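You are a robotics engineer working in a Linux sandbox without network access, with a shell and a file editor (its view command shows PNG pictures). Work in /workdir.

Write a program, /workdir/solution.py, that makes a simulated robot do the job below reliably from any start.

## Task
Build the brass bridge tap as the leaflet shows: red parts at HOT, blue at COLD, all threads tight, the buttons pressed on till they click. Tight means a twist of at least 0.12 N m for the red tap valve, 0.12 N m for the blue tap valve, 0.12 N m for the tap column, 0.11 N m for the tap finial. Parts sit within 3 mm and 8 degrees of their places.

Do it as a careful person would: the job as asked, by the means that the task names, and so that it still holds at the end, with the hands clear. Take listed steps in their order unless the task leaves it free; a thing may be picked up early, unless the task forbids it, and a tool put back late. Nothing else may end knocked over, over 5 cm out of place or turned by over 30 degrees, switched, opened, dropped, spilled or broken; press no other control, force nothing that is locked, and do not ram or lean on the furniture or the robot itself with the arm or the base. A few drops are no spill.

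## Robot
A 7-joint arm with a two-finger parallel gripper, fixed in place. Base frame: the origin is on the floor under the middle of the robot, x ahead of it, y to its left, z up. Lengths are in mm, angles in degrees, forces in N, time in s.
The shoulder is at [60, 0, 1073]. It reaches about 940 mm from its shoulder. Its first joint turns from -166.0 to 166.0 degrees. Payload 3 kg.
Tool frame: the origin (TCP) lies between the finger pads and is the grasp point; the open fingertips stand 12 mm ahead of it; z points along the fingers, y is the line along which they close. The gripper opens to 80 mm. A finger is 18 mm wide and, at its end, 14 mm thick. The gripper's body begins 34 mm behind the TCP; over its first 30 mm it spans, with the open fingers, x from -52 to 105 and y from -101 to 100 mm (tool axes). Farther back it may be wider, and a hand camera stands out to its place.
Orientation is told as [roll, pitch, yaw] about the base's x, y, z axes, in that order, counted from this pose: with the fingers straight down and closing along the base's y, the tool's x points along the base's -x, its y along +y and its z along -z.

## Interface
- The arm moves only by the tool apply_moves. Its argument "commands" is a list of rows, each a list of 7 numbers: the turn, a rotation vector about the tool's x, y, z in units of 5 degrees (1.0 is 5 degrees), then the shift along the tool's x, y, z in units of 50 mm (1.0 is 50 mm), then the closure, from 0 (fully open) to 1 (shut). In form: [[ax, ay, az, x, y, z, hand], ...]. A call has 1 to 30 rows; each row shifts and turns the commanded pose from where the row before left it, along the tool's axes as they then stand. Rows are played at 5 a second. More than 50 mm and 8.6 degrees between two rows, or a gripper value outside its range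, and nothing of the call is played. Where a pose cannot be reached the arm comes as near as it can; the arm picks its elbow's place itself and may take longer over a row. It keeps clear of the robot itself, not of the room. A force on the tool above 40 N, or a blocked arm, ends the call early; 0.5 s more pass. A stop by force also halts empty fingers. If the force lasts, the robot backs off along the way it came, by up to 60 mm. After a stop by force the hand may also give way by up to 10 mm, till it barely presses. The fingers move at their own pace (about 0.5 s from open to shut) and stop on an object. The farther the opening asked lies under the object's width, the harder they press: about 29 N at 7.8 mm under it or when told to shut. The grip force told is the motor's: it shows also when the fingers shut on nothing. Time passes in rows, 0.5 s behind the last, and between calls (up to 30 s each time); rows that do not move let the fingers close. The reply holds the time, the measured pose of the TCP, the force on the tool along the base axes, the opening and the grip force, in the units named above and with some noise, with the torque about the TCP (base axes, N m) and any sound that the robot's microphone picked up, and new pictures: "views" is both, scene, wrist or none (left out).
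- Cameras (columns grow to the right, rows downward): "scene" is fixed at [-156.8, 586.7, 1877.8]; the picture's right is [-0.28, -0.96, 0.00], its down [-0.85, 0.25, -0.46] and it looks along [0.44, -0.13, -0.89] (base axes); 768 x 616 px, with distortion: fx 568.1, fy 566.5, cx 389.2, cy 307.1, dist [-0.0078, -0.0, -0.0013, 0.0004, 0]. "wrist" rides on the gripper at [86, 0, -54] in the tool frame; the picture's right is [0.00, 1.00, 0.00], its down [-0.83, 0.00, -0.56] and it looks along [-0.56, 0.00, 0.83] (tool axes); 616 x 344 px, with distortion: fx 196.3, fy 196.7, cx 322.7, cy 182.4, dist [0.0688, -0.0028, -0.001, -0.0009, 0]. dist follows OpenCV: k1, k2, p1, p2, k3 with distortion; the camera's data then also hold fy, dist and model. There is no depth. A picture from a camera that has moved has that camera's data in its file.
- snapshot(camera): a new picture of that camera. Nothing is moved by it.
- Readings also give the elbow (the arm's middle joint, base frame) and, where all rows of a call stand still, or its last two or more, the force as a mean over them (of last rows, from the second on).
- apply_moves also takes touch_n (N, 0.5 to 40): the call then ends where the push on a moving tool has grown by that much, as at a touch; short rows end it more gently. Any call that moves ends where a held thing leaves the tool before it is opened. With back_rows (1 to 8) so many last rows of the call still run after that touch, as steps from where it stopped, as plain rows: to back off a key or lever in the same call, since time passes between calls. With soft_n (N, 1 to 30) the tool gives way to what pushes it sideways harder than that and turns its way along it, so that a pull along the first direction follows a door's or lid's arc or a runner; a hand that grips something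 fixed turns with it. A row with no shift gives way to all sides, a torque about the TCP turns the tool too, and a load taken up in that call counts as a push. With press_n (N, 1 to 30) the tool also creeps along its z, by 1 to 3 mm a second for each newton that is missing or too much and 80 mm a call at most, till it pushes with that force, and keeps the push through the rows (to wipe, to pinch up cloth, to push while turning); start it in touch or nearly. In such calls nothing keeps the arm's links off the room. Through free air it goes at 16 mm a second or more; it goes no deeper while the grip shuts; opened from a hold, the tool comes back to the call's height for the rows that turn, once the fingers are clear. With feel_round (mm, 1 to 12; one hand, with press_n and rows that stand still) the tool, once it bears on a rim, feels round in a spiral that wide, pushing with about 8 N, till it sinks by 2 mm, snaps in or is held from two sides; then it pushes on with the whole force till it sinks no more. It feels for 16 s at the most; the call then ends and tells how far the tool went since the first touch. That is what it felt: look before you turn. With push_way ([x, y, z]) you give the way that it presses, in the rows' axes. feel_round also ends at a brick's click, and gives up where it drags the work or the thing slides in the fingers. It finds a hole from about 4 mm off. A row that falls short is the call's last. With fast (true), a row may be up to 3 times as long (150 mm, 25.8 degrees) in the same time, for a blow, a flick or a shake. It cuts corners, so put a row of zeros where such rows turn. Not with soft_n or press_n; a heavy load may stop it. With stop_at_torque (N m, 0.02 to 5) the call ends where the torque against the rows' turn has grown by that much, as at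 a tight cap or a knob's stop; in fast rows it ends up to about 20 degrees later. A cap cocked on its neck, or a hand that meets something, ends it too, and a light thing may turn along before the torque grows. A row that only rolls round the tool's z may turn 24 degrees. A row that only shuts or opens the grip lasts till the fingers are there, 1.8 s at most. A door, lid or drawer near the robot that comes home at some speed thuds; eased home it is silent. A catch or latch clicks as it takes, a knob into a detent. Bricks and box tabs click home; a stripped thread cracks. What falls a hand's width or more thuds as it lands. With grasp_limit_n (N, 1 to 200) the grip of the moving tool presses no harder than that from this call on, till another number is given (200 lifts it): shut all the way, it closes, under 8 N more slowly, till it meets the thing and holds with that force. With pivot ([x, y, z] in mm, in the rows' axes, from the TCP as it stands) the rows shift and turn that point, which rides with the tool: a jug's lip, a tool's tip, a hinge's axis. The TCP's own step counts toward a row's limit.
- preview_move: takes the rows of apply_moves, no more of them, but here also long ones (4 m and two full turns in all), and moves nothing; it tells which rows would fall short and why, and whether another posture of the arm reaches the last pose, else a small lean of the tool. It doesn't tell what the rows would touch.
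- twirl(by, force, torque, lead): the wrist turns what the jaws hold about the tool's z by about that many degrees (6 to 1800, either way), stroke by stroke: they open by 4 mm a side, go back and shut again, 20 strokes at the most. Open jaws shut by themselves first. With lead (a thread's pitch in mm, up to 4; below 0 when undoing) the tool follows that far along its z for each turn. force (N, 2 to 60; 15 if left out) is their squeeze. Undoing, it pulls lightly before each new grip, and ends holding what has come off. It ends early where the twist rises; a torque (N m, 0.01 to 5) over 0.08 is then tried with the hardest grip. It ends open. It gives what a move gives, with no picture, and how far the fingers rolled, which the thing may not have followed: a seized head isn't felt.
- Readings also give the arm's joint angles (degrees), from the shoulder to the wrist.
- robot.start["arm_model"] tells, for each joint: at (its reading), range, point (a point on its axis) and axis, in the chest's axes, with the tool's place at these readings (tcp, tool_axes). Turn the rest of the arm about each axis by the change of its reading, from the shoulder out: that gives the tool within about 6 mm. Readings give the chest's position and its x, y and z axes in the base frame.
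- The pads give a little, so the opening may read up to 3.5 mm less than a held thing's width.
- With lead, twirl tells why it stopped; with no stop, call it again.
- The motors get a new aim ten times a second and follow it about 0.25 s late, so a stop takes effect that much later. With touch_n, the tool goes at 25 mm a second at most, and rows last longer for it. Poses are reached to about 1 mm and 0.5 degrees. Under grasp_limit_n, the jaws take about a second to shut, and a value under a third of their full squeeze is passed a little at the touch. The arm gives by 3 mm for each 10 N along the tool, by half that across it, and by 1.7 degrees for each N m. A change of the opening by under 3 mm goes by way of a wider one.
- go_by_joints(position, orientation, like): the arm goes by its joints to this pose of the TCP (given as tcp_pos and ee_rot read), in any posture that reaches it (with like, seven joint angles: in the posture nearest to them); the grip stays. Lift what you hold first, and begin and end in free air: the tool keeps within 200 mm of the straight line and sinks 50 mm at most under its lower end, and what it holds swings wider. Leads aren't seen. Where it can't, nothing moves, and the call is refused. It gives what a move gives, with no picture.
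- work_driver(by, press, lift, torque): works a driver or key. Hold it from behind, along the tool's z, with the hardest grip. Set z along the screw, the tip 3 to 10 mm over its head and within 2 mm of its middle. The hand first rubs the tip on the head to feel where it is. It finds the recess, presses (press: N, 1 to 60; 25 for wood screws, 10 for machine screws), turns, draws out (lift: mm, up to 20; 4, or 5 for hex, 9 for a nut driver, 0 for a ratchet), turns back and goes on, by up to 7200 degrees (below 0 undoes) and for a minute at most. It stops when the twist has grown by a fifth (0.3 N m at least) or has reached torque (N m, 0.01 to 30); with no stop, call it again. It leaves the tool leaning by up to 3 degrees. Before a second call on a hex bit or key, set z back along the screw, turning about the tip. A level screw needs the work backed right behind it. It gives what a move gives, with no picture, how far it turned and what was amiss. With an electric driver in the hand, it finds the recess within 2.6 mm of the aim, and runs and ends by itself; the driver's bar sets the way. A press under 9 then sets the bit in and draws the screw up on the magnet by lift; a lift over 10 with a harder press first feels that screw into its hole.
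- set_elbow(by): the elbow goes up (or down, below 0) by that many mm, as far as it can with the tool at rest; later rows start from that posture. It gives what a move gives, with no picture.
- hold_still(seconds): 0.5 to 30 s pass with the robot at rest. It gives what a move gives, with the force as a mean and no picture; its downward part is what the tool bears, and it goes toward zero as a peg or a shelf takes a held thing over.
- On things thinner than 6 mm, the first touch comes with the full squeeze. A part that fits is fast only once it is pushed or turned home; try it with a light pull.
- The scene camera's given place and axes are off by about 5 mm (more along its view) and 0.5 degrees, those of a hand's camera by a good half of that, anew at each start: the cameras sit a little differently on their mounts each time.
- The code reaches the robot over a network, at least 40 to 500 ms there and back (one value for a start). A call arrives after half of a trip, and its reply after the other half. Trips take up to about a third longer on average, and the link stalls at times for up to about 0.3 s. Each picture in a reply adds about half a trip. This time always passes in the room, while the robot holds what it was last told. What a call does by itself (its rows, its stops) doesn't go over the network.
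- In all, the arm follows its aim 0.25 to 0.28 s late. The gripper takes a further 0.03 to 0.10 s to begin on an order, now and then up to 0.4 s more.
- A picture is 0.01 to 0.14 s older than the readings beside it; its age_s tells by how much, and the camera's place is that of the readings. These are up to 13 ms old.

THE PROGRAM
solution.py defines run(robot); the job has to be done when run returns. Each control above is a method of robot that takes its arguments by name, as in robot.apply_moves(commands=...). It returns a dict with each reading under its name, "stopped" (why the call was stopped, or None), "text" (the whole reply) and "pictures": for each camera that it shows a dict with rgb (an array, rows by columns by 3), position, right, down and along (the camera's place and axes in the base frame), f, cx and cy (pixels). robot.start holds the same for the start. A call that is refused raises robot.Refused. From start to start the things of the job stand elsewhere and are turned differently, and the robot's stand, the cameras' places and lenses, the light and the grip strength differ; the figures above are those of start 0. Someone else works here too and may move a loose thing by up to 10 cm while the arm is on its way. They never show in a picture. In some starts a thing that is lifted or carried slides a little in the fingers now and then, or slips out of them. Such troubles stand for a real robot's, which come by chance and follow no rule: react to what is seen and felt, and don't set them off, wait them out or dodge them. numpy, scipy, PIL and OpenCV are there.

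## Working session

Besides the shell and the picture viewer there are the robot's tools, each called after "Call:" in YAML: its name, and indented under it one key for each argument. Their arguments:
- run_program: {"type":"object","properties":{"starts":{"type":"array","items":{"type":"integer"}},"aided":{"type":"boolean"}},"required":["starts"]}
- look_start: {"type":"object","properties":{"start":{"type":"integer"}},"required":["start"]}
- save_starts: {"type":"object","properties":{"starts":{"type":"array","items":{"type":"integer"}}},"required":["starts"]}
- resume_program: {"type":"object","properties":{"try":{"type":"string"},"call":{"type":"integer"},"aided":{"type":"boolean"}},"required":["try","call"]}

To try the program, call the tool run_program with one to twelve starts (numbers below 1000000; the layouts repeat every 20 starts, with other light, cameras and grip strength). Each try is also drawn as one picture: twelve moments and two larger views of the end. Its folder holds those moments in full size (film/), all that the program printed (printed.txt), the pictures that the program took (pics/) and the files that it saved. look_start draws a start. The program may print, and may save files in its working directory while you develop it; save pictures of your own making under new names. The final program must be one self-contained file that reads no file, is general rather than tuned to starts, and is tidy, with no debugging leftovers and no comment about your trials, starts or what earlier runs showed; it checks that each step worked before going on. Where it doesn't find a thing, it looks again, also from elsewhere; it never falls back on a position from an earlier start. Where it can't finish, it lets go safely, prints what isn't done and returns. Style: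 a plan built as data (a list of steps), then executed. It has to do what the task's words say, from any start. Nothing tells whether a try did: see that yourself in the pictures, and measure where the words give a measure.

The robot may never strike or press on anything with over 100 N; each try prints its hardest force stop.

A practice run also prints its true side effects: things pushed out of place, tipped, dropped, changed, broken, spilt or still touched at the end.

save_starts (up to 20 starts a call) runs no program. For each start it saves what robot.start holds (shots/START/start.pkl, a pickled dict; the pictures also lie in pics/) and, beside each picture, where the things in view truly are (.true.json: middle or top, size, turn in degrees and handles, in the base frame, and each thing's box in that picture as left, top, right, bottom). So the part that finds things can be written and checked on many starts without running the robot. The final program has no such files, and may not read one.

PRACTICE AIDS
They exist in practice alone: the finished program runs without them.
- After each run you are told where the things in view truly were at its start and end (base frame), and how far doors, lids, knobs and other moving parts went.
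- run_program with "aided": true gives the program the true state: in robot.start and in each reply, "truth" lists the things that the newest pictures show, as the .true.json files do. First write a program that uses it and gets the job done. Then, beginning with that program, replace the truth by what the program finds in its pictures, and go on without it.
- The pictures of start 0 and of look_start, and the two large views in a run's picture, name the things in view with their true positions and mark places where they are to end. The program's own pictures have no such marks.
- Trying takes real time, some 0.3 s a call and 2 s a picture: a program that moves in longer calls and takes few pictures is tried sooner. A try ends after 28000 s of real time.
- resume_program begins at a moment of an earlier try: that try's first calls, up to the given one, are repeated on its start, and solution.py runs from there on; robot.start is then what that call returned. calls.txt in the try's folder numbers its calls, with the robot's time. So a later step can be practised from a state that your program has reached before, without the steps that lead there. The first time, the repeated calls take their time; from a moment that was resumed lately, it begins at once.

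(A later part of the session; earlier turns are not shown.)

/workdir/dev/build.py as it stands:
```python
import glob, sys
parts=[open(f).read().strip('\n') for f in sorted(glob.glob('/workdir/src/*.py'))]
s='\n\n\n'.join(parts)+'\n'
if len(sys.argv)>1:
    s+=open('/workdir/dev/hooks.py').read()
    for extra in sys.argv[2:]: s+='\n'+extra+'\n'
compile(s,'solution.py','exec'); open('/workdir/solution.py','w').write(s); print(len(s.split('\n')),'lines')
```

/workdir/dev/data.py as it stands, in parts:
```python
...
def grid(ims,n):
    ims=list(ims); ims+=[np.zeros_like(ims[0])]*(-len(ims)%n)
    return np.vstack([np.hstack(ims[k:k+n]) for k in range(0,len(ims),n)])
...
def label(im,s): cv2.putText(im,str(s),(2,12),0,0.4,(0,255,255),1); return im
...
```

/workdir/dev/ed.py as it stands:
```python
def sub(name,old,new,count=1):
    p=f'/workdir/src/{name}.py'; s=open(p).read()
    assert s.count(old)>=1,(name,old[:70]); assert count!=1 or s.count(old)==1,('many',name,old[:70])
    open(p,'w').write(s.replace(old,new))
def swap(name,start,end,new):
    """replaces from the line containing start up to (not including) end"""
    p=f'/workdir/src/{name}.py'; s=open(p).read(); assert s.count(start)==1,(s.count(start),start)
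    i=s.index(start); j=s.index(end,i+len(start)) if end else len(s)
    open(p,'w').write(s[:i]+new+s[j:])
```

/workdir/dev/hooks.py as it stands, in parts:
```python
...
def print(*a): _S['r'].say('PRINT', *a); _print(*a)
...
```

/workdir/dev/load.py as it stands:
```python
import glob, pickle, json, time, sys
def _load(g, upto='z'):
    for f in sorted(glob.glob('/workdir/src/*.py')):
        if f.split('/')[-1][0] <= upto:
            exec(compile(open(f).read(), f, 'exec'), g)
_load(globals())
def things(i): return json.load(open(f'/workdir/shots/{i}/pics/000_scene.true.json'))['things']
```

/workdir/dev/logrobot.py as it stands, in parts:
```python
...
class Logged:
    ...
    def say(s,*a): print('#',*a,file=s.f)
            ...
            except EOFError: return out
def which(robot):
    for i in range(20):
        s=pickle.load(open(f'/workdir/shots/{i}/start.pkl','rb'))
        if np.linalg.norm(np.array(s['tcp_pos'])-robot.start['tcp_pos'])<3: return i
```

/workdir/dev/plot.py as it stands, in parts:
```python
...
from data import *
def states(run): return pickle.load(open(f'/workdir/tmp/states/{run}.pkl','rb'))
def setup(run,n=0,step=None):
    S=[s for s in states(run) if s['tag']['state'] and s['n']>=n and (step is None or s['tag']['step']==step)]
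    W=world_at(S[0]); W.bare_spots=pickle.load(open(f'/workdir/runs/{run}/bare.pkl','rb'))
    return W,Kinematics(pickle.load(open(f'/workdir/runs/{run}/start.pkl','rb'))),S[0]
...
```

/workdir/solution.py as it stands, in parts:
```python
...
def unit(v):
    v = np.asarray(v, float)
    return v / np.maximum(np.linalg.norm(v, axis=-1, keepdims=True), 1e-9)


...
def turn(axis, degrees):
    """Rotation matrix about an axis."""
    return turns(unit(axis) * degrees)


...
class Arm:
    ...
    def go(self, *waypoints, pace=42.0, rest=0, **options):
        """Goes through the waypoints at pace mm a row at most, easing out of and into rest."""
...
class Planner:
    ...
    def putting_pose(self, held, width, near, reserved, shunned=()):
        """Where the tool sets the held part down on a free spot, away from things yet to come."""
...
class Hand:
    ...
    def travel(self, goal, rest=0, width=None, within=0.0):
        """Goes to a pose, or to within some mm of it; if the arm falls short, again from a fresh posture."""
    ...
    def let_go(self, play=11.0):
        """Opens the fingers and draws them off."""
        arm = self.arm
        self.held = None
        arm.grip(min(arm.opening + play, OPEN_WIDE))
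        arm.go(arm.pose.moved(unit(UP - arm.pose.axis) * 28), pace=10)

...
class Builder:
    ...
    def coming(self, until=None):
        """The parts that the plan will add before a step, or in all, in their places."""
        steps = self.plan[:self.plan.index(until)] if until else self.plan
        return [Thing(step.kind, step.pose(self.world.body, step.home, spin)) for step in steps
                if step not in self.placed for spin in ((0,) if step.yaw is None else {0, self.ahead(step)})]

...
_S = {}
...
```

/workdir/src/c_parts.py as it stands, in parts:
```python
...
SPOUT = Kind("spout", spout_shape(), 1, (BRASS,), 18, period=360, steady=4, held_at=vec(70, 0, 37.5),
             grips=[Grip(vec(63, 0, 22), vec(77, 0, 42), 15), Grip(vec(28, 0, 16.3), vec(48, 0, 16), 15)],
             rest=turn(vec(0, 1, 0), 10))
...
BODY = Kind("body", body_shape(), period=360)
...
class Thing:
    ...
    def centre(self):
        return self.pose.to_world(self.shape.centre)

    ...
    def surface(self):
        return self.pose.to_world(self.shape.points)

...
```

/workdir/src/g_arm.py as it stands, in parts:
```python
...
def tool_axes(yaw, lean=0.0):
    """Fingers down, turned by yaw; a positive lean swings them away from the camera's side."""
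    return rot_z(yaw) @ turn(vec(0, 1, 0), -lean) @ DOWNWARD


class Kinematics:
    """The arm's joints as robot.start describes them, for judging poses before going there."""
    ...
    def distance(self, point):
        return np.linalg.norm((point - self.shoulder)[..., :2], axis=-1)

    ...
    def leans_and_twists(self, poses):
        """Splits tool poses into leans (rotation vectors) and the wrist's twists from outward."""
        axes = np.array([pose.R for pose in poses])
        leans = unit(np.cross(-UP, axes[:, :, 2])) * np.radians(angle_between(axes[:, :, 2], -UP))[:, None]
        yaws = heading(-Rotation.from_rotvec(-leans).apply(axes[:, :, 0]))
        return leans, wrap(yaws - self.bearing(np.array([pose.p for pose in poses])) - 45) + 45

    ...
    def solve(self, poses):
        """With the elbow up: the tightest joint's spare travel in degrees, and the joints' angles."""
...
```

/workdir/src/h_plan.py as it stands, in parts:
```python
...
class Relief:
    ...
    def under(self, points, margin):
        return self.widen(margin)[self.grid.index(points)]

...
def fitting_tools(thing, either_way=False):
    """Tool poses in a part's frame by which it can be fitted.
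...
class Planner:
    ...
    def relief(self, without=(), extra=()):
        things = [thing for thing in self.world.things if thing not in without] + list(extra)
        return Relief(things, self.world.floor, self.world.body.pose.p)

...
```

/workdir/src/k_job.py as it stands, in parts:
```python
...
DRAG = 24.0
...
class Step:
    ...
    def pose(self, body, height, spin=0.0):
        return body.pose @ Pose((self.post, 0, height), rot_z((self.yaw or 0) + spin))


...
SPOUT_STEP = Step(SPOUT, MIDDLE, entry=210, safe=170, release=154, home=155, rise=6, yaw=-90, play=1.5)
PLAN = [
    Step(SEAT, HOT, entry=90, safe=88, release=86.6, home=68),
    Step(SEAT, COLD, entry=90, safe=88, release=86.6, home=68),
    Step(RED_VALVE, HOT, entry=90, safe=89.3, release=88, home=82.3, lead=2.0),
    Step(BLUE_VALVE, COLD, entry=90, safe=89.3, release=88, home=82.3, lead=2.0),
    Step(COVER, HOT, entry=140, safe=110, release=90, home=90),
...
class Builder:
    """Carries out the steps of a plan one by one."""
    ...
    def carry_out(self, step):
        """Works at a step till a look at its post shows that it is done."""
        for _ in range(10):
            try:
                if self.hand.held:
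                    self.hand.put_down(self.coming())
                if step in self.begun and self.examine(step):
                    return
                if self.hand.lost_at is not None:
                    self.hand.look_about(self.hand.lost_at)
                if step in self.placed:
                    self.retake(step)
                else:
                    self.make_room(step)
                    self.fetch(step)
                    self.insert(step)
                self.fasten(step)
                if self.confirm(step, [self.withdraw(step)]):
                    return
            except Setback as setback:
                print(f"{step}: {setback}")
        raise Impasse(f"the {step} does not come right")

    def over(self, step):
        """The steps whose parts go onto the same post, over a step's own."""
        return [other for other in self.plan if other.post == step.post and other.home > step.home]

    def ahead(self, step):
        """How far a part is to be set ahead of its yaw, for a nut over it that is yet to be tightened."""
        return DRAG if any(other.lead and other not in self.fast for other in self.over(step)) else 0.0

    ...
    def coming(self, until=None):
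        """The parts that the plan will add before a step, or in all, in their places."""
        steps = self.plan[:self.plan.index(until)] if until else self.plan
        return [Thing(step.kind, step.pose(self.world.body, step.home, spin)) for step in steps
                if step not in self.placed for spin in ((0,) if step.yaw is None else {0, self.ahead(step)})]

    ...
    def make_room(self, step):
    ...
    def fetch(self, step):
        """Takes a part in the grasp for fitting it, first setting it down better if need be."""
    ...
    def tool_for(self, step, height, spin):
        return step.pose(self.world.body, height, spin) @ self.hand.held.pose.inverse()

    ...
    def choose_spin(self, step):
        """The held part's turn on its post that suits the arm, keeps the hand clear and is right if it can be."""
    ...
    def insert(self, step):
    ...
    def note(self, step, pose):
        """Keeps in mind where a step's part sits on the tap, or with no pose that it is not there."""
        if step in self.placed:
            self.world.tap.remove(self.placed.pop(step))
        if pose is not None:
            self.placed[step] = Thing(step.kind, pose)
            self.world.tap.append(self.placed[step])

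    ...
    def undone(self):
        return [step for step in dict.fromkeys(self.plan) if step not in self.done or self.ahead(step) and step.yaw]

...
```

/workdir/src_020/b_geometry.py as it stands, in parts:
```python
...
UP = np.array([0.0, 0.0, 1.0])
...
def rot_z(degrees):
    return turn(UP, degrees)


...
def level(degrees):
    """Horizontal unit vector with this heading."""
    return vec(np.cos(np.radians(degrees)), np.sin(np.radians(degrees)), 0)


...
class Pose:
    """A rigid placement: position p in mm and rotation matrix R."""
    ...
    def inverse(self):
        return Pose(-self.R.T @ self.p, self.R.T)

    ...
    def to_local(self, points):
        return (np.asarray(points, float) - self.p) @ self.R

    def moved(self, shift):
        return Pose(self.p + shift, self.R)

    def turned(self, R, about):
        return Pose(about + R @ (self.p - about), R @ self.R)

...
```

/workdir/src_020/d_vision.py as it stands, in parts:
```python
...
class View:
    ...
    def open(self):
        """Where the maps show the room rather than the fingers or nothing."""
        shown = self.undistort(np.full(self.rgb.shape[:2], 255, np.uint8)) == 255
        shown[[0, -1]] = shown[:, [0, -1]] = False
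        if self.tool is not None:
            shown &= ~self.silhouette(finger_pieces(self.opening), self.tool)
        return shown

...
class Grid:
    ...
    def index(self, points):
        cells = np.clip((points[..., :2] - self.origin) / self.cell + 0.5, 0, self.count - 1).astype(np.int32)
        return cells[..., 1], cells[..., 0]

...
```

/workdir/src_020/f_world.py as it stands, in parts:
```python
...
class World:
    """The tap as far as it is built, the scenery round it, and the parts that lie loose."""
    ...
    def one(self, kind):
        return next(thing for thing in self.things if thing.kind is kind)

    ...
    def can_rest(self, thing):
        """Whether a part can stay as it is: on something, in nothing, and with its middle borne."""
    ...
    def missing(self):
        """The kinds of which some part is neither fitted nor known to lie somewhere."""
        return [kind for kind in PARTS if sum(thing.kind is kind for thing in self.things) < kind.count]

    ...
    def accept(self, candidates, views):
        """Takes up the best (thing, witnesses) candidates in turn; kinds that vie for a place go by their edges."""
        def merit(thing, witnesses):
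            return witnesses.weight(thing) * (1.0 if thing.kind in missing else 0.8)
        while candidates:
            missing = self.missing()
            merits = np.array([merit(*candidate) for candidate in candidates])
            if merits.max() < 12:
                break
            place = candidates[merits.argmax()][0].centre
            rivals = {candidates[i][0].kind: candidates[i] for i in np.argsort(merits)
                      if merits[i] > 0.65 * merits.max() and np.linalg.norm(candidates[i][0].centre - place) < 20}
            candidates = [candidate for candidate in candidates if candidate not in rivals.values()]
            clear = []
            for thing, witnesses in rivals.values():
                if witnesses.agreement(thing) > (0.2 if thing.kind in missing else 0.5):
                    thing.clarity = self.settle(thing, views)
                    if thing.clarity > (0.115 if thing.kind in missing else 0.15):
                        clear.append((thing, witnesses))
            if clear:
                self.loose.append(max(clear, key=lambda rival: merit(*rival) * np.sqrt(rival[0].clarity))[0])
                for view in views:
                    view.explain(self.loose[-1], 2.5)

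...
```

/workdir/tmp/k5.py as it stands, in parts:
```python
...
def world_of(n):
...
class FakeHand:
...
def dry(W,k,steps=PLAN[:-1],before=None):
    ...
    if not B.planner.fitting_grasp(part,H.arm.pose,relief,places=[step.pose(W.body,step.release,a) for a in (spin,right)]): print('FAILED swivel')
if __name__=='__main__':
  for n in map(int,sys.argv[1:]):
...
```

```bash
cd /workdir; cat > tmp/k9.py <<'EOF'
import sys,os; sys.path.insert(0,'/workdir/tmp')
from k5 import *
from plot import setup,top
RUNS={}
for f in sorted(glob.glob('tmp/states/*.pkl')):
    run=f.split('/')[-1][:-4]
    if run[:3] in('013','014','015','016','021'): RUNS[int(run.split('start')[1])%20]=run
def layout(l):
    if l in RUNS:
        W,k,_=setup(RUNS[l],step=0); return W,k
    return world_of(20+l)
if __name__=='__main__':
    for l in map(int,sys.argv[1:]):
        print('layout',l,RUNS.get(l),flush=True)
        try: W,k=layout(l)
        except Exception as e: print('  none',repr(e)[:80]); continue
        if W.missing(): print('  missing',[x.name for x in W.missing()]); continue
        dry(W,k)
EOF
export OMP_NUM_THREADS=1; (timeout 560 python tmp/k9.py 2 3 4 5 6 7 8 9 10 > tmp/d1.txt 2>&1 &) ; timeout 560 python tmp/k9.py 12 13 14 15 16 17 18 19 > tmp/d2.txt 2>&1; sleep 10; cat tmp/d1.txt tmp/d2.txt | cut -c1-170
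```

```text
layout 2 014_start42
     shift finial r=720 tilt 0 cost 1 lean 0 at [ 0.  0. 15.] -> lean 0 tilt 0 r=652 moved 261 cpu 2.2
     shift seat r=842 tilt 0 cost 2 lean 12 at [-0. -0. 16.] -> lean 12 tilt 0 r=503 moved 772 cpu 1.9
     shift seal r=669 tilt 46 cost 3 lean 26 at [-6. -1. 11.] -> lean 8 tilt 12 r=594 moved 87 cpu 2.1
layout 3 021_start43
     shift finial r=662 tilt 0 cost 1 lean 0 at [ 0.  0. 15.] -> lean 0 tilt 0 r=502 moved 296 cpu 1.9
     shift cover r=690 tilt 180 cost 64 lean 56 at [ 2.  4. -1.] -> lean 32 tilt 92 r=606 moved 98 cpu 2.2
     shift cover r=606 tilt 92 cost 5 lean 56 at [ 3.  6. 13.] -> lean 28 tilt 8 r=565 moved 49 cpu 2.3
    cover at COLD spin 225.0 cpu 21
layout 4 016_start44
     shift finial r=508 tilt 0 cost 1 lean 0 at [ 0.  0. 15.] -> lean 0 tilt 0 r=671 moved 186 cpu 1.9
     shift red valve r=823 tilt 0 cost 2 lean 12 at [ 1. -1. 52.] -> lean 12 tilt 0 r=709 moved 391 cpu 2.0
     shift seal r=448 tilt 0 cost 3 lean 0 at [ 0.  0. 14.] -> lean 0 tilt 0 r=481 moved 134 cpu 1.8
     shift seat r=804 tilt 0 cost 1 lean 4 at [-0. -0. 14.] -> lean 4 tilt 0 r=542 moved 598 cpu 1.7
    seat at HOT spin 24.0 cpu 18
layout 5 016_start65
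     shift red button r=485 tilt 94 cost 73 lean 23 at [-9.  6. 11.] -> lean 52 tilt 64 r=440 moved 92 cpu 1.7
     shift red button r=440 tilt 64 cost 10 lean 30 at [-8.  6. 13.] -> lean 28 tilt 8 r=633 moved 526 cpu 1.6
     shift handle r=685 tilt 17 cost 5 lean 13 at [ 3. -0. 19.] -> lean 12 tilt 0 r=671 moved 81 cpu 1.7
    spout at the middle post spin 39.0 cpu 0
layout 6 016_start46
     shift finial r=519 tilt 0 cost 1 lean 0 at [ 0.  0. 15.] -> lean 0 tilt 0 r=676 moved 228 cpu 1.6
     shift seat r=583 tilt 0 cost 3 lean 28 at [ 0.  0. 17.] -> lean 28 tilt 0 r=492 moved 466 cpu 1.7
     shift red button r=852 tilt 0 cost 3 lean 28 at [-0. -0. 17.] -> lean 28 tilt 0 r=446 moved 554 cpu 1.6
layout 7 021_start67
     shift spout r=659 tilt 10 cost 1 lean 11 at [68. -0. 42.] -> lean 11 tilt 0 r=523 moved 186 cpu 1.7
     shift cover r=652 tilt 180 cost 64 lean 56 at [-1.  5. -1.] -> lean 32 tilt 92 r=685 moved 25 cpu 2.0
     shift cover r=685 tilt 92 cost 5 lean 56 at [-2.  7. 13.] -> lean 28 tilt 8 r=440 moved 457 cpu 1.9
    cover at COLD spin 0.0 cpu 16
     shift seal r=652 tilt 42 cost 7 lean 31 at [-3.  8. 14.] -> lean 8 tilt 4 r=594 moved 74 cpu 1.8
layout 8 015_start48
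     shift column r=607 tilt 0 cost 0 lean 0 at [ 0.  0. 99.] -> lean 0 tilt 0 r=687 moved 123 cpu 1.7
     shift seal r=573 tilt 0 cost 3 lean 0 at [ 0.  0. 14.] -> lean 0 tilt 0 r=573 moved 256 cpu 1.8
     shift seat r=813 tilt 0 cost 1 lean 4 at [-0.  0. 14.] -> lean 4 tilt 0 r=491 moved 403 cpu 1.7
     shift red valve r=800 tilt 0 cost 2 lean 4 at [-0. -0. 48.] -> lean 4 tilt 0 r=781 moved 662 cpu 1.6
     shift red button r=738 tilt 0 cost 2 lean 12 at [-1.  1. 16.] -> lean 12 tilt 0 r=556 moved 444 cpu 1.7
     shift finial r=880 tilt 0 cost 4 lean 28 at [-0.  0. 17.] -> lean 28 tilt 0 r=562 moved 317 cpu 1.8
layout 9 021_start89
     slide spout [ 111. -142.    0.]
     shift spout r=690 tilt 10 cost 0 lean 10 at [70.  0. 38.] -> lean 10 tilt 0 r=566 moved 209 cpu 2.0
     shift seal r=580 tilt 0 cost 3 lean 0 at [ 0.  0. 14.] -> lean 0 tilt 0 r=665 moved 470 cpu 2.0
    seat at HOT spin 24.0 cpu 15
layout 10 021_start90
     shift spout r=652 tilt 5 cost 0 lean 4 at [69.  0. 38.] -> lean 1 tilt 0 r=625 moved 27 cpu 1.7
     shift finial r=598 tilt 103 cost 55 lean 21 at [-7.  9.  0.] -> lean 48 tilt 44 r=534 moved 559 cpu 1.4
     shift seal r=711 tilt 0 cost 3 lean 0 at [ 0.  0. 14.] -> lean 0 tilt 0 r=561 moved 240 cpu 1.4
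     shift red valve r=600 tilt 0 cost 2 lean 4 at [ 0.  0. 48.] -> lean 4 tilt 0 r=684 moved 89 cpu 1.5
    seat at HOT spin 24.0 cpu 17
     shift seat r=870 tilt 0 cost 4 lean 20 at [ 1. -2. 16.] -> lean 20 tilt 0 r=468 moved 500 cpu 1.7
     shift red button r=851 tilt 0 cost 3 lean 28 at [-0. -0. 17.] -> lean 28 tilt 0 r=684 moved 207 cpu 1.3
     shift column r=798 tilt 0 cost 0 lean 12 at [  0.  -0. 100.] -> lean 12 tilt 0 r=714 moved 127 cpu 1.3
layout 12 021_start32
     shift finial r=751 tilt 103 cost 47 lean 13 at [-11.  -5.   3.] -> lean 48 tilt 44 r=668 moved 182 cpu 2.4
     shift seal r=443 tilt 0 cost 3 lean 0 at [ 0.  0. 14.] -> lean 0 tilt 0 r=660 moved 272 cpu 1.8
     shift seal r=677 tilt 0 cost 3 lean 0 at [ 0.  0. 14.] -> lean 0 tilt 0 r=660 moved 62 cpu 2.6
     shift finial r=668 tilt 44 cost 3 lean 33 at [-6. -3. 13.] -> lean 8 tilt 4 r=699 moved 44 cpu 2.1
    seat at HOT spin 24.0 cpu 20
     shift column r=809 tilt 0 cost 0 lean 12 at [  0.  -0. 100.] -> lean 12 tilt 0 r=469 moved 681 cpu 2.0
layout 13 021_start53
     shift seat r=737 tilt 0 cost 3 lean 0 at [ 0.  0. 17.] -> lean 0 tilt 0 r=655 moved 137 cpu 1.7
     slide spout [-15. 143.   0.]
    seat at HOT spin 69.0 cpu 59
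     shift seat r=549 tilt 0 cost 2 lean 4 at [ 4. -1. 14.] -> lean 4 tilt 0 r=619 moved 148 cpu 1.7
     shift cover r=721 tilt 180 cost 64 lean 56 at [-2.  4. -2.] -> lean 32 tilt 92 r=605 moved 127 cpu 1.8
     shift cover r=605 tilt 92 cost 5 lean 56 at [-3.  6. 13.] -> lean 28 tilt 8 r=569 moved 50 cpu 1.6
    cover at COLD spin 75.0 cpu 14
     shift blue button r=716 tilt 0 cost 5 lean 20 at [-0.  3. 16.] -> lean 20 tilt 0 r=655 moved 89 cpu 1.6
layout 14 021_start34
     shift column r=565 tilt 0 cost 0 lean 0 at [ 0.  0. 99.] -> lean 0 tilt 0 r=677 moved 167 cpu 1.7
     shift seal r=600 tilt 0 cost 3 lean 0 at [ 0.  0. 14.] -> lean 0 tilt 0 r=564 moved 74 cpu 1.5
     shift blue button r=670 tilt 0 cost 4 lean 4 at [ 3. -3. 14.] -> lean 4 tilt 0 r=611 moved 507 cpu 1.6
     shift seat r=815 tilt 0 cost 2 lean 4 at [-3. -3. 14.] -> lean 4 tilt 0 r=690 moved 565 cpu 1.4
     shift spout r=841 tilt 10 cost 4 lean 21 at [70. -2. 38.] -> lean 21 tilt 0 r=657 moved 195 cpu 1.8
layout 15 021_start75
     shift cover r=624 tilt 180 cost 66 lean 32 at [ 0.  0. -4.] -> lean 48 tilt 100 r=574 moved 154 cpu 1.9
     shift handle r=675 tilt 0 cost 1 lean 20 at [ 1. -1. 16.] -> lean 16 tilt 4 r=522 moved 220 cpu 1.9
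     shift finial r=482 tilt 0 cost 1 lean 0 at [ 0.  0. 15.] -> lean 0 tilt 0 r=481 moved 44 cpu 1.7
    seat at HOT spin 24.0 cpu 14
     shift cover r=574 tilt 100 cost 10 lean 24 at [ 4.  4. 10.] -> lean 48 tilt 28 r=590 moved 43 cpu 1.6
     shift red button r=710 tilt 180 cost 68 lean 48 at [-5.  5. -1.] -> lean 28 tilt 104 r=561 moved 157 cpu 1.6
     shift red button r=561 tilt 104 cost 15 lean 52 at [-7.  7. 10.] -> lean 28 tilt 24 r=647 moved 112 cpu 1.6
     shift column r=843 tilt 0 cost 1 lean 20 at [  1.  -2. 105.] -> lean 20 tilt 0 r=595 moved 252 cpu 1.8
layout 16 021_start36
     shift spout r=535 tilt 10 cost 1 lean 19 at [67.  1. 43.] -> lean 19 tilt 0 r=483 moved 164 cpu 1.9
     shift handle r=630 tilt 0 cost 1 lean 12 at [-1.  1. 16.] -> lean 12 tilt 0 r=631 moved 383 cpu 1.7
     shift seal r=346 tilt 0 cost 3 lean 0 at [ 0.  0. 14.] -> lean 0 tilt 0 r=663 moved 360 cpu 1.9
     shift seal r=389 tilt 0 cost 3 lean 0 at [ 0.  0. 14.] -> lean 0 tilt 0 r=621 moved 297 cpu 1.7
    seat at HOT spin 24.0 cpu 13
     shift handle r=342 tilt 0 cost 3 lean 4 at [-0. -0. 17.] -> lean 4 tilt 0 r=599 moved 499 cpu 1.7
     shift finial r=770 tilt 105 cost 48 lean 13 at [-5. -3.  9.] -> lean 48 tilt 44 r=631 moved 144 cpu 2.0
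     shift finial r=631 tilt 44 cost 3 lean 33 at [-6. -3. 13.] -> lean 8 tilt 4 r=599 moved 42 cpu 2.0
layout 17 021_start37
     shift column r=765 tilt 0 cost 0 lean 0 at [ 0.  0. 99.] -> lean 0 tilt 0 r=652 moved 360 cpu 2.1
     shift finial r=790 tilt 104 cost 48 lean 17 at [-9. -4.  4.] -> lean 48 tilt 44 r=752 moved 147 cpu 1.9
     shift seal r=711 tilt 0 cost 3 lean 0 at [ 0.  0. 14.] -> lean 0 tilt 0 r=600 moved 268 cpu 1.6
     shift finial r=752 tilt 44 cost 1 lean 44 at [ 0.  0. 15.] -> lean 0 tilt 0 r=556 moved 629 cpu 1.8
    seat at HOT spin 24.0 cpu 17
     shift red button r=830 tilt 0 cost 2 lean 12 at [ 1. -1. 16.] -> lean 12 tilt 0 r=689 moved 142 cpu 1.9
     shift spout r=708 tilt 1 cost 0 lean 1 at [70.  0. 38.] -> lean 10 tilt 0 r=577 moved 175 cpu 1.9
layout 18 014_start38
layout 19 021_start39
     shift handle r=463 tilt 28 cost 6 lean 27 at [ 1. -5. 18.] -> lean 32 tilt 12 r=476 moved 197 cpu 1.1
    seat at HOT SETBACK there is no way to grasp the red button
    seat at HOT SETBACK there is no way to grasp the red button
    seat at HOT SETBACK there is no way to grasp the red button
FAILED seat at HOT
```

```bash
cd /workdir; cat > tmp/p6.py <<'EOF'
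import sys; sys.path.insert(0,'/workdir/tmp')
from k9 import *
W,k=layout(19)
for t in W.loose: print(t.kind.name,t.centre.round(),round(t.pose.tilt))
cv2.imwrite('tmp/top.png',top(W))
W,k=layout(5); H=FakeHand(W,k); B=Builder(H,PLAN)
for s in PLAN[:12]: B.note(s,s.pose(W.body,s.home)); B.fast.add(s)
sp=W.one(SPOUT); W.loose=[]; H.held=Thing(SPOUT,fitting_tools(sp)[0].inverse()) 
for l in (0,5):
  W,k=layout(l); W.loose=[]; H=FakeHand(W,k); B=Builder(H,PLAN); H.held=Thing(SPOUT,Pose(SPOUT.held_at,tool_axes(0)).inverse())
  T=[B.tool_for(SPOUT_STEP,154,s) for s in range(-6,55,15)]; print(l,k.solve(T)[0].round(),k.leans_and_twists(T)[1].round(),k.distance(T[0].p))
EOF
python tmp/p6.py
```

```text
spout [626.  -9. 945.] 5
column [705. 342. 968.] 0
cover [468. -31. 929.] 0
cover [540. 354. 917.] 0
handle [707.  38. 912.] 0
handle [510. 107. 921.] 28
red valve [692. 633. 933.] 0
finial [445. 599. 921.] 0
red button [635. 389. 912.] 0
seal [428.  72. 908.] 0
blue valve [557. 676. 933.] 0
seat [684. 584. 910.] 0
seat [467. 379. 910.] 0
blue button [519. 425. 912.] 0
seal [ 648. -154.  915.] 53
red button [684. 173. 918.] 66
red button [510. 165. 914.] 82
0 [26. 10. -7. -9.  6.] [ 183.  199.  216. -128. -113.] 664.2847290399518
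5 [ -0. -15.   1.  17.  32.] [ 209. -134. -118. -102.  -87.] 493.08339478034605
```

View /workdir/tmp/top.png

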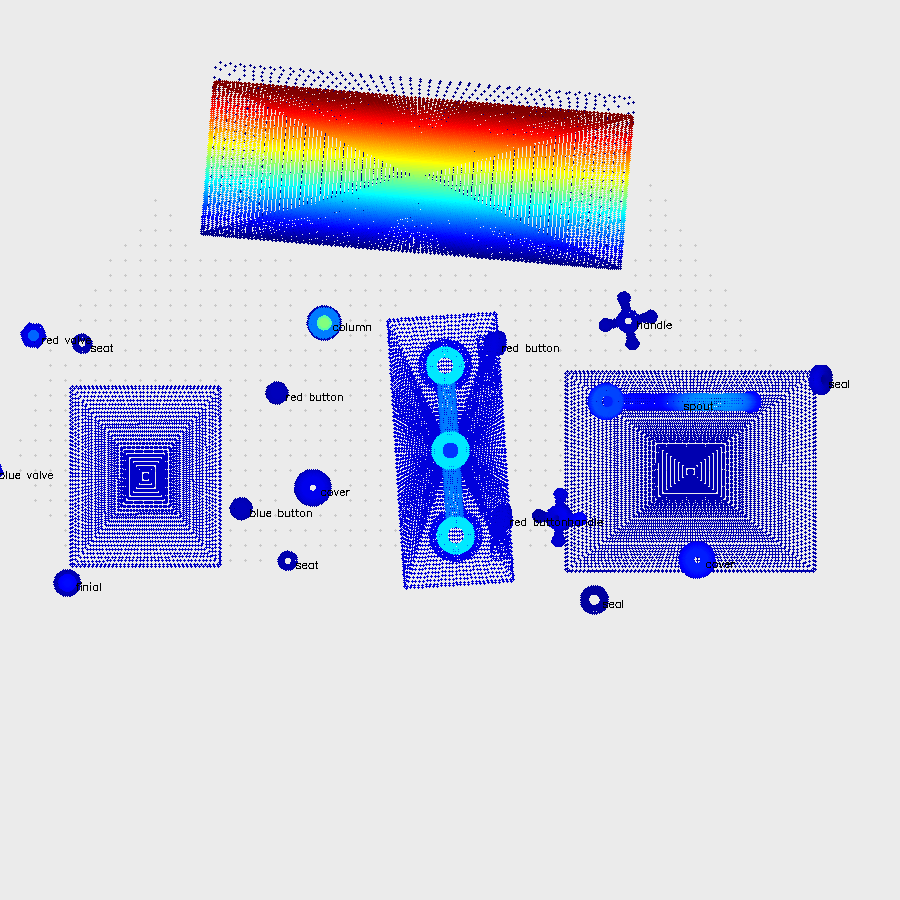

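```bash
cd /workdir; cat > tmp/e4.py <<'EOF'
import sys; sys.path.insert(0,'dev')
from ed import *
sub('k_job','''        return DRAG if any(other.lead and other not in self.fast for other in self.over(step)) else 0.0''','''        pending = any(other.lead and other not in self.fast for other in self.over(step))
        return DRAG if pending and step.yaw is not None else 0.0''')
sub('k_job','for spin in ((0,) if step.yaw is None else {0, self.ahead(step)})]','for spin in {0, self.ahead(step)}]')
sub('k_job','''if step not in self.done or self.ahead(step) and step.yaw]''','''if step not in self.done or self.ahead(step)]''')
sub('k_job','''        for _ in range(10):
            try:
                if self.hand.held:''','''        for _ in range(16):
            try:
                if self.hand.held:''')
sub('f_world','''                    if thing.clarity > (0.115 if thing.kind in missing else 0.15):''','''                    if thing.clarity > 0.115 if thing.kind in missing else thing.clarity > 0.15 and self.can_rest(thing):''')
EOF
python tmp/e4.py; cat > tmp/k10.py <<'EOF'
import sys,os,copy,io,contextlib; sys.path.insert(0,'/workdir/tmp')
from k9 import *
def clone(W):
    V=World(Thing(BODY,W.body.pose)); V.scenery=W.scenery; V.loose=[Thing(t.kind,t.pose) for t in W.loose]; V.bare_spots=W.bare_spots; return V
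rng=np.random.default_rng(int(sys.argv[1]))
for l in map(int,sys.argv[2:]):
    W,k=layout(l)
    for t in list(W.loose):
        if sum(u.kind is t.kind for u in W.loose)>t.kind.count and t.pose.tilt>50: W.loose.remove(t)
    H=FakeHand(W,k); B=Builder(H,PLAN); tot=bad=0
    for step in PLAN[:-1]:
        with contextlib.redirect_stdout(io.StringIO()):
            for a in range(4):
                try: B.make_room(step); break
                except Setback: pass
        if PLAN.index(step)>=8:
          for trial in range(5):
            V=clone(W); H2=FakeHand(V,k); B2=Builder(H2,PLAN); B2.fast=set(B.fast)
            for s,t in B.placed.items(): B2.note(s,t.pose)
            t=[t for t in V.loose if t.kind is step.kind][0]; rel=H2.planner.relief([t])
            for _ in range(200):
                d=rng.uniform(50,100)*level(rng.uniform(0,360)); u=Thing(t.kind,t.pose.moved(d).turned(rot_z(rng.uniform(-30,30)),t.centre+d))
                if rel.under(u.surface,9).max()<V.floor+1 and cKDTree(V.bare_spots).query(u.centre)[0]<60: break
            else: continue
            V.loose=[x for x in V.loose if x.kind is not t.kind]+[t]
            t.pose=u.pose.moved((V.floor-u.surface[:,2].min())*UP); tot+=1; p0=t.centre; im=None
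            out=io.StringIO()
            try:
                with contextlib.redirect_stdout(out): B2.fetch(step); B2.choose_spin(step)
            except (Setback,Impasse) as e:
                bad+=1; print(l,step,W.body.pose.to_local(p0).round(),e,out.getvalue().count('shift'),flush=True); cv2.imwrite(f'tmp/bad_{l}_{PLAN.index(step)}_{trial}.png',top(V,span=800,size=500))
        with contextlib.redirect_stdout(io.StringIO()): B.fetch(step); spin=B.choose_spin(step)
        H.held=None; B.note(step,step.pose(W.body,step.home,B.ahead(step))); B.fast.add(step)
    print('layout',l,bad,'of',tot,flush=True)
EOF
export OMP_NUM_THREADS=1; rm -f tmp/bad_*; (timeout 570 python tmp/k10.py 1 0 1 2 3 4 5 6 7 8 9 > tmp/d1.txt 2>&1 &) ; timeout 570 python tmp/k10.py 2 19 18 17 16 15 14 13 12 11 10 > tmp/d2.txt 2>&1; cat tmp/d1.txt tmp/d2.txt | cut -c1-170
```

```text
layout 0 0 of 30
layout 1 0 of 30
layout 2 0 of 28
layout 3 0 of 30
layout 4 0 of 30
layout 5 0 of 30
6 red button at HOT [-371.  -91.    8.] there is no way to grasp the red button 0
6 red button at HOT [-390.  -93.    8.] there is no way to grasp the red button 0
6 red button at HOT [-388.  -70.    8.] there is no way to grasp the red button 0
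layout 6 3 of 35
layout 7 0 of 30
layout 19 0 of 30
layout 18 0 of 25
layout 17 0 of 25
layout 16 0 of 25
layout 15 0 of 25
14 red button at HOT [-75.  75.   8.] there is no way to grasp the red button 0
14 spout at the middle post [259. 260.  24.] there is no way to grasp the spout 0
layout 14 2 of 30
13 spout at the middle post [-73. 125.  24.] there is no way to grasp the spout 0
13 spout at the middle post [-105.  112.   24.] there is no way to grasp the spout 0
13 spout at the middle post [-79.  94.  24.] there is no way to grasp the spout 0
13 spout at the middle post [-75.  81.  24.] there is no way to grasp the spout 0
13 seal at the middle post [131. 131.   4.] there is no way to grasp the seal 0
layout 13 5 of 30
```

```bash
cd /workdir; python - <<'EOF'
import sys; sys.path.insert(0,'dev')
from data import *
fs=sorted(glob.glob('tmp/bad_*.png')); print(fs)
cv2.imwrite('tmp/top.png',grid([label(cv2.imread(f),f[8:]) for f in fs if not f.endswith(('6_8_3.png','6_8_4.png'))][:8],4))
EOF
```

```text
['tmp/bad_13_12_0.png', 'tmp/bad_13_12_1.png', 'tmp/bad_13_12_3.png', 'tmp/bad_13_12_4.png', 'tmp/bad_13_13_4.png', 'tmp/bad_14_12_3.png', 'tmp/bad_14_8_3.png', 'tmp/bad_6_8_0.png', 'tmp/bad_6_8_2.png', 'tmp/bad_6_8_3.png']
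```

View /workdir/tmp/top.png

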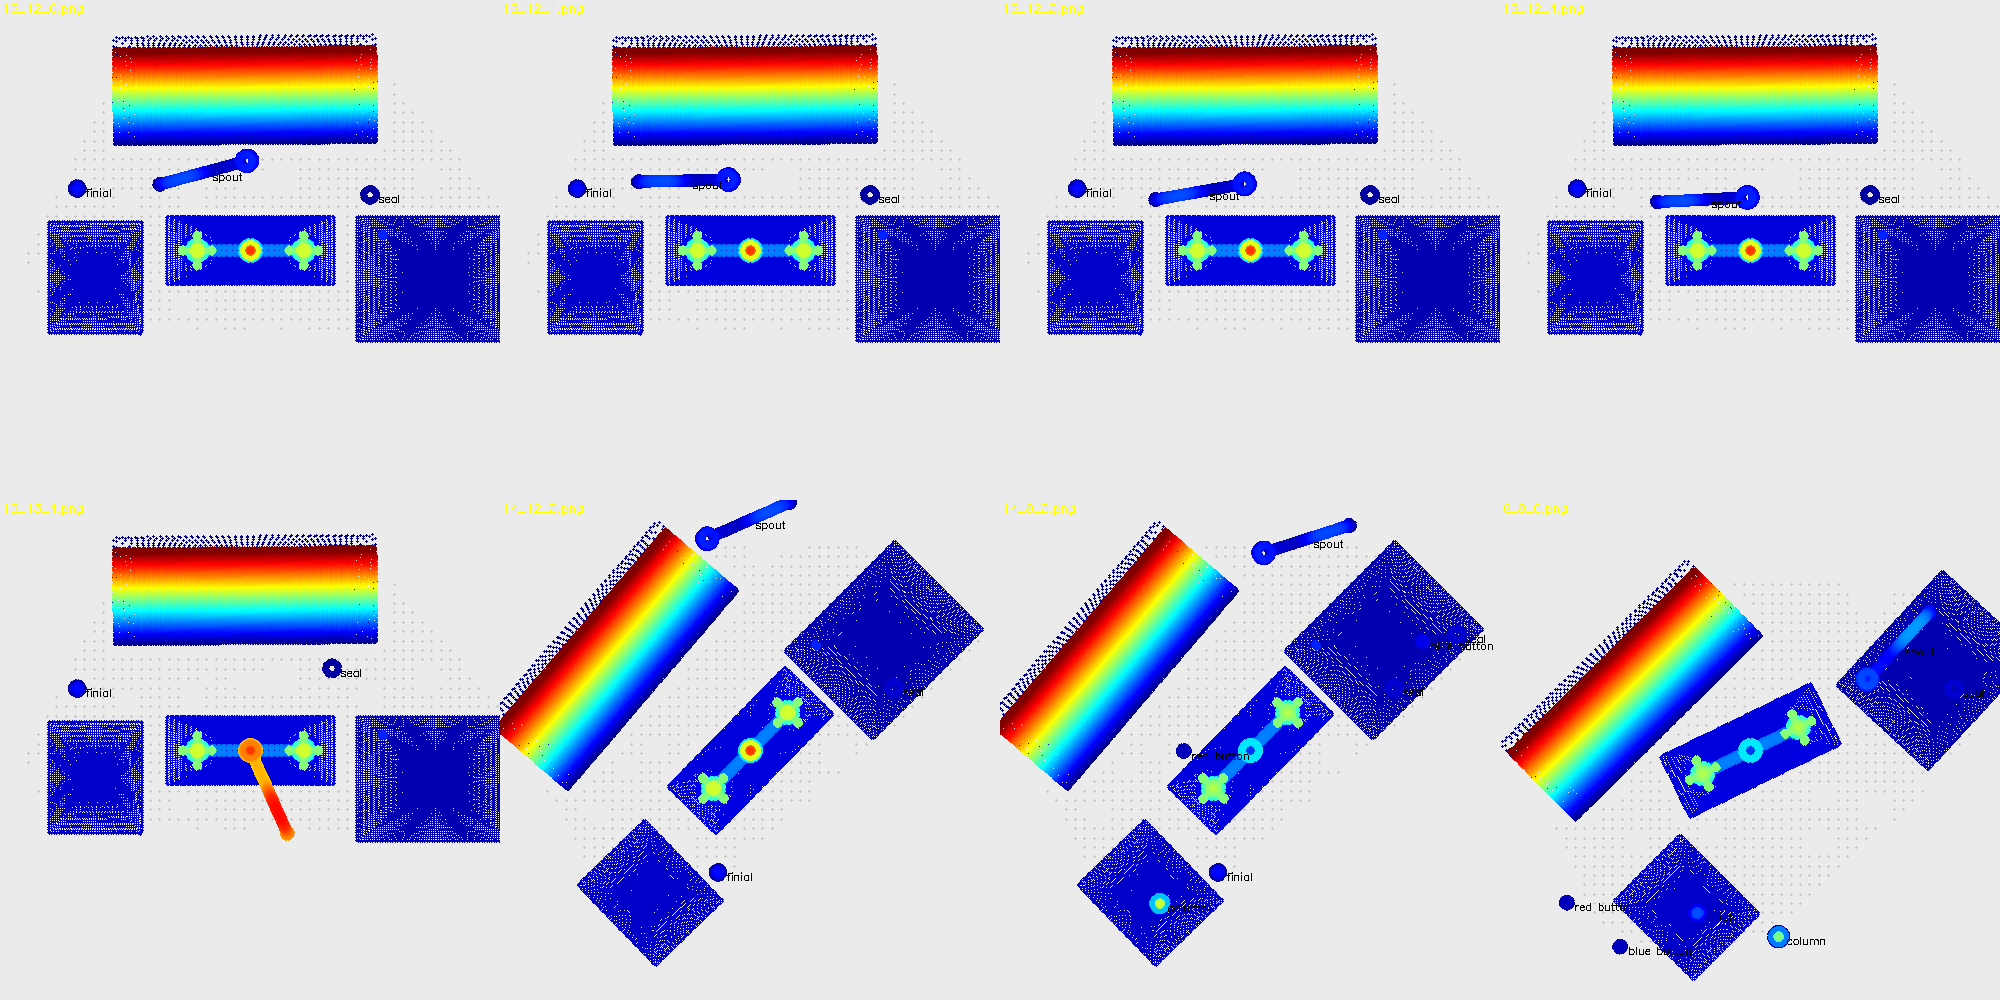

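```bash
cd /workdir; cat > tmp/m1.py <<'EOF'
import sys; sys.path.insert(0,'/workdir/dev')
from plot import *
for f in sorted(glob.glob('tmp/states/0[12]*.pkl')):
    run=f.split('/')[-1][:-4]
    if run[:3] not in('015','016','021'): continue
    S=states(run); last={}; out=[]; touched=0
    k=Kinematics(pickle.load(open(f'runs/{run}/start.pkl','rb')))
    tr=open(f'runs/{run}/trace.txt').read().split('\n'); grips=[]
    import re
    for l in tr:
        m=re.match(r'(\d+) .* p=\[([-\d.]+),([-\d.]+),([-\d.]+)\]',l)
        if m and float(m[4])<1030: grips.append((int(m[1]),np.array([float(m[2]),float(m[3])])))
    for s in S:
        for u in s['truth'] or []:
            key=u.get('id',u['name']); c=np.array(u['centre'])
            same=[v for v in s['truth'] if v['name']==u['name']]
            if len(same)>1 or u['name'] in('valve seat','valve cover','cross handle','spout seal'): continue
            if key in last:
                n0,c0=last[key]; d=np.linalg.norm(c-c0)
                if 12<d<130 and c[2]<975 and c0[2]<975 and not any(n0<=n<=s['n'] and np.linalg.norm(g-c0[:2])<(90 if 'spout' in key else 25) for n,g in grips):
                    out.append(f"{key} n={n0}-{s['n']} step={s['tag']['step']} d={d:.0f} r={k.distance(c0):.0f}>{k.distance(c):.0f}")
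            last[key]=(s['n'],c)
    print(run,S[-1]['tag']['step'],out)
EOF
python tmp/m1.py; python - <<'EOF'
import pickle
S=pickle.load(open('/workdir/tmp/states/021_start43.pkl','rb')); print(S[20]['truth'][:3])
EOF
grep -c "closed to [0-9] mm\|closed to -" runs/021_*/trace.txt
```

```text
015_start33 9 ['blue tap button n=329-335 step=9 d=87 r=716>657']
015_start45 9 ['red tap button n=49-55 step=0 d=71 r=488>452']
015_start47 14 []
015_start48 12 []
[{'name': 'bridge tap body', 'centre': [580.0, 116.0, 949.0], 'size': [270.0, 110.0, 90.0], 'yaw': 172.0, 'tilt': 0, 'foot_top_z': [904.0, 994.0]}, {'name': 'valve seat', 'centre': [664.0, 103.0, 978.0], 'size': [18.0, 18.0, 12.0], 'yaw': -165.0, 'tilt': 0, 'foot_top_z': [972.0, 984.0]}, {'name': 'valve cover', 'centre': [650.0, -18.0, 917.0], 'size': [36.0, 36.0, 27.0], 'yaw': -117.0, 'tilt': 0, 'foot_top_z': [904.0, 931.0]}]
runs/021_start32/trace.txt:0
runs/021_start34/trace.txt:0
runs/021_start36/trace.txt:0
runs/021_start37/trace.txt:0
runs/021_start39/trace.txt:0
runs/021_start43/trace.txt:0
runs/021_start53/trace.txt:0
runs/021_start61/trace.txt:0
runs/021_start67/trace.txt:1
runs/021_start75/trace.txt:0
runs/021_start89/trace.txt:0
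runs/021_start90/trace.txt:0Traceback (most recent call last):
  File "/workdir/tmp/m1.py", line 23, in <module>
    print(run,S[-1]['tag']['step'],out)
              ~^^^^
IndexError: list index out of range
```

```bash
cd /workdir; sed -i 's/    S=states(run); last={}/    S=states(run)\n    if not S: continue\n    last={}/' tmp/m1.py; python tmp/m1.py; grep -h "PRINT\|inspect None" runs/021_*/trace.txt | sed 's/[0-9]\+ mm/N mm/; s/cpu=.*//' | sort | uniq -c | sort -rn | head -40
```

```text
015_start33 9 ['blue tap button n=329-335 step=9 d=87 r=716>657']
015_start45 9 ['red tap button n=49-55 step=0 d=71 r=488>452']
015_start47 14 []
015_start48 12 []
015_start69 7 []
016_start41 12 []
016_start44 8 []
016_start46 14 ['tap finial n=47-53 step=0 d=69 r=517>466']
016_start51 8 []
016_start52 8 []
016_start55 8 []
016_start65 14 ['red tap button n=47-53 step=0 d=71 r=488>456']
016_start70 2 []
021_start32 13 []
021_start34 12 ['swan spout n=357-363 step=12 d=112 r=639>648']
021_start36 12 []
021_start37 13 ['bridge tap body n=479-483 step=13 d=28 r=632>643']
021_start39 6 []
021_start43 12 []
021_start53 12 ['blue tap button n=309-315 step=9 d=91 r=715>654']
021_start61 8 []
021_start67 8 []
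021_start75 8 ['tap finial n=78-85 step=0 d=62 r=482>481']
021_start89 13 ['red tap valve n=124-131 step=2 d=65 r=509>526', 'red tap valve n=155-162 step=2 d=46 r=493>525']
021_start90 13 []
     11 # PRINT spout at the middle post: there is no way to grasp the spout
     11 # PRINT seal at the middle post: a move ended early: stopped in row 3: the arm was blocked (forearm on something outside); the commanded pose is now the measured one
     10 # PRINT spout at the middle post: the spout cannot be got hold of
     10 # PRINT seal at the middle post: there is no way to grasp the seal
     10 # PRINT handle at HOT: the fingers closed to N mm on the handle
      6 # PRINT seat at HOT: the fingers closed to N mm on the handle
      6 # PRINT Not done: spout at the middle post, seal at the middle post, finial at the middle post
      5 # PRINT The tap is built.
      4 # PRINT seal at the middle post: a move ended early: stopped in row 4: the arm was blocked (forearm on something outside); the commanded pose is now the measured one
      4 # PRINT Giving up: the seal at the middle post does not come right
      3 # PRINT seat at HOT: there is no way to grasp the spout
      2 # PRINT seal at the middle post: a move ended early: stopped in row 1: the arm was blocked (forearm on something outside); the commanded pose is now the measured one
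      2 # PRINT red valve at HOT: the red valve slipped out of the fingers
      2 # PRINT Giving up: the spout at the middle post does not come right
      2 # < inspect None 
      1 # PRINT spout at the middle post: it does not go onto its post
      1 # PRINT seat at HOT: the finial slipped out of the fingers
      1 # PRINT seat at HOT: a move ended early: stopped in row 1: the held thing left the tool; the commanded pose is now the measured one
      1 # PRINT seal at the middle post: a move ended early: stopped in row 5: the arm was blocked (forearm on something outside); the commanded pose is now the measured one
      1 # PRINT seal at the middle post: a move ended early: stopped in row 2: the arm was blocked (forearm on something outside); the commanded pose is now the measured one
      1 # PRINT red button at HOT: a move ended early: stopped in row 3: the force on the tool changed by as much as was asked; the commanded pose now lies on the row's line, as far along as the tool got
      1 # PRINT handle at COLD: the handle slipped out of the fingers
      1 # PRINT cover at COLD: the fingers closed to N mm on the cover
      1 # PRINT blue valve at COLD: the blue valve slipped out of the fingers
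      1 # PRINT Not done: handle at HOT, handle at COLD, red button at HOT, blue button at COLD, column at the middle post, seal at the middle post, spout at the middle post, seal at the middle post, finial at the middle post
      1 # PRINT Giving up: the handle at HOT does not come right
```

```bash
cd /workdir; python - <<'EOF'
import pickle,glob,sys
sys.path.insert(0,'dev')
from logrobot import which
class R: pass
for f in sorted(glob.glob('runs/021*/start.pkl')):
    r=R(); r.start=pickle.load(open(f,'rb')); print(f,which(r),end='; ')
EOF
cat > dev/topple.py <<'EOF'
# practice: lay the spout on its side before its step, in some layouts
from logrobot import which
_carry = Builder.carry_out
def _topple(b, step):
    lay = which(_S['r'])
    if step is SPOUT_STEP and lay in (0, 2, 4, 8) and not _S.get('toppled'):
        _S['toppled'] = True
        try:
            b.fetch(step); arm = b.arm; hand = b.hand
            pose = b.planner.putting_pose(hand.held, hand.held_width, arm.pose, b.coming())
            hand.travel(pose.moved(30 * UP)); part = arm.pose @ hand.held.pose
            way = unit(part.R[:, 0] * (1, 1, 0))
            arm.go(arm.pose.turned(turn(way, 18 if lay % 4 else -18), arm.pose.p), pace=5)
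            arm.go(arm.pose.moved(-45 * UP), pace=2.5, touch_n=2.5)
            b.world.loose.append(Thing(SPOUT, arm.pose @ hand.held.pose)); hand.let_go(30)
            _S['r'].say('toppled')
        except Setback as e: _S['r'].say('topple failed', e)
    return _carry(b, step)
Builder.carry_out = _topple
EOF
python dev/build.py dev "$(cat dev/topple.py)"; python -m pyflakes solution.py 2>/dev/null | head
```

```text
runs/021_start32/start.pkl None; runs/021_start34/start.pkl None; runs/021_start36/start.pkl None; runs/021_start37/start.pkl None; runs/021_start39/start.pkl None; runs/021_start43/start.pkl None; runs/021_start53/start.pkl None; runs/021_start61/start.pkl None; runs/021_start67/start.pkl None; runs/021_start75/start.pkl None; runs/021_start89/start.pkl None; runs/021_start90/start.pkl None; 2648 lines
```

```bash
cd /workdir; python - <<'EOF'
import pickle,glob,sys,json,numpy as np
for f in sorted(glob.glob('runs/021*/start.pkl')):
    s=pickle.load(open(f,'rb')); T={t['name']:t for t in s['truth']}; n=int(f.split('start')[1].split('/')[0])
    U={t['name']:t for t in json.load(open(f'shots/{n%20}/pics/000_scene.true.json'))['things']}
    print(n,[(T[k]['centre'],U[k]['centre'],T[k]['yaw'],U[k]['yaw']) for k in ('bridge tap body',) if k in T and k in U])
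EOF
```

```text
32 [([299.0, 537.0, 949.0], [299.0, 537.0, 949.0], -42.0, -42.0)]
34 [([445.0, 517.0, 949.0], [445.0, 517.0, 949.0], -44.0, -44.0)]
36 [([297.0, 486.0, 949.0], [297.0, 486.0, 949.0], -45.0, -45.0)]
37 [([326.0, 572.0, 949.0], [326.0, 572.0, 949.0], -45.0, -45.0)]
39 [([576.0, 215.0, 949.0], [576.0, 215.0, 949.0], 4.0, 4.0)]
43 [([580.0, 116.0, 949.0], [580.0, 116.0, 949.0], 172.0, 172.0)]
53 [([650.0, 120.0, 949.0], [650.0, 120.0, 949.0], -90.0, -90.0)]
61 [([233.0, 545.0, 949.0], [233.0, 545.0, 949.0], -45.0, -45.0)]
67 [([617.0, 141.0, 949.0], [617.0, 141.0, 949.0], 86.0, 86.0)]
75 [([375.0, 474.0, 949.0], [375.0, 474.0, 949.0], -45.0, -45.0)]
89 [([384.0, 531.0, 949.0], [384.0, 531.0, 949.0], -42.0, -42.0)]
90 [([250.0, 585.0, 949.0], [250.0, 585.0, 949.0], -53.0, -53.0)]
```

```bash
cd /workdir; python - <<'EOF'
s=open('dev/logrobot.py').read(); i=s.index('def which')
s=s[:i]+'''def which(robot):
    import json
    here={t['name']:t['centre'] for t in robot.start.get('truth') or []}
    def same(i): return sum(here.get(t['name'])==t['centre'] for t in json.load(open(f'/workdir/shots/{i}/pics/000_scene.true.json'))['things'])
    return max(range(20),key=same) if here else None
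'''
open('dev/logrobot.py','w').write(s)
import pickle,glob,sys
sys.path.insert(0,'dev')
from logrobot import which
class R: pass
for f in sorted(glob.glob('runs/021*/start.pkl')):
    r=R(); r.start=pickle.load(open(f,'rb')); print(f[9:16],which(r),end='; ')
EOF
cp -r src src_022
```

```text
start32 12; start34 14; start36 16; start37 17; start39 19; start43 3; start53 13; start61 1; start67 7; start75 15; start89 9; start90 10; 
```

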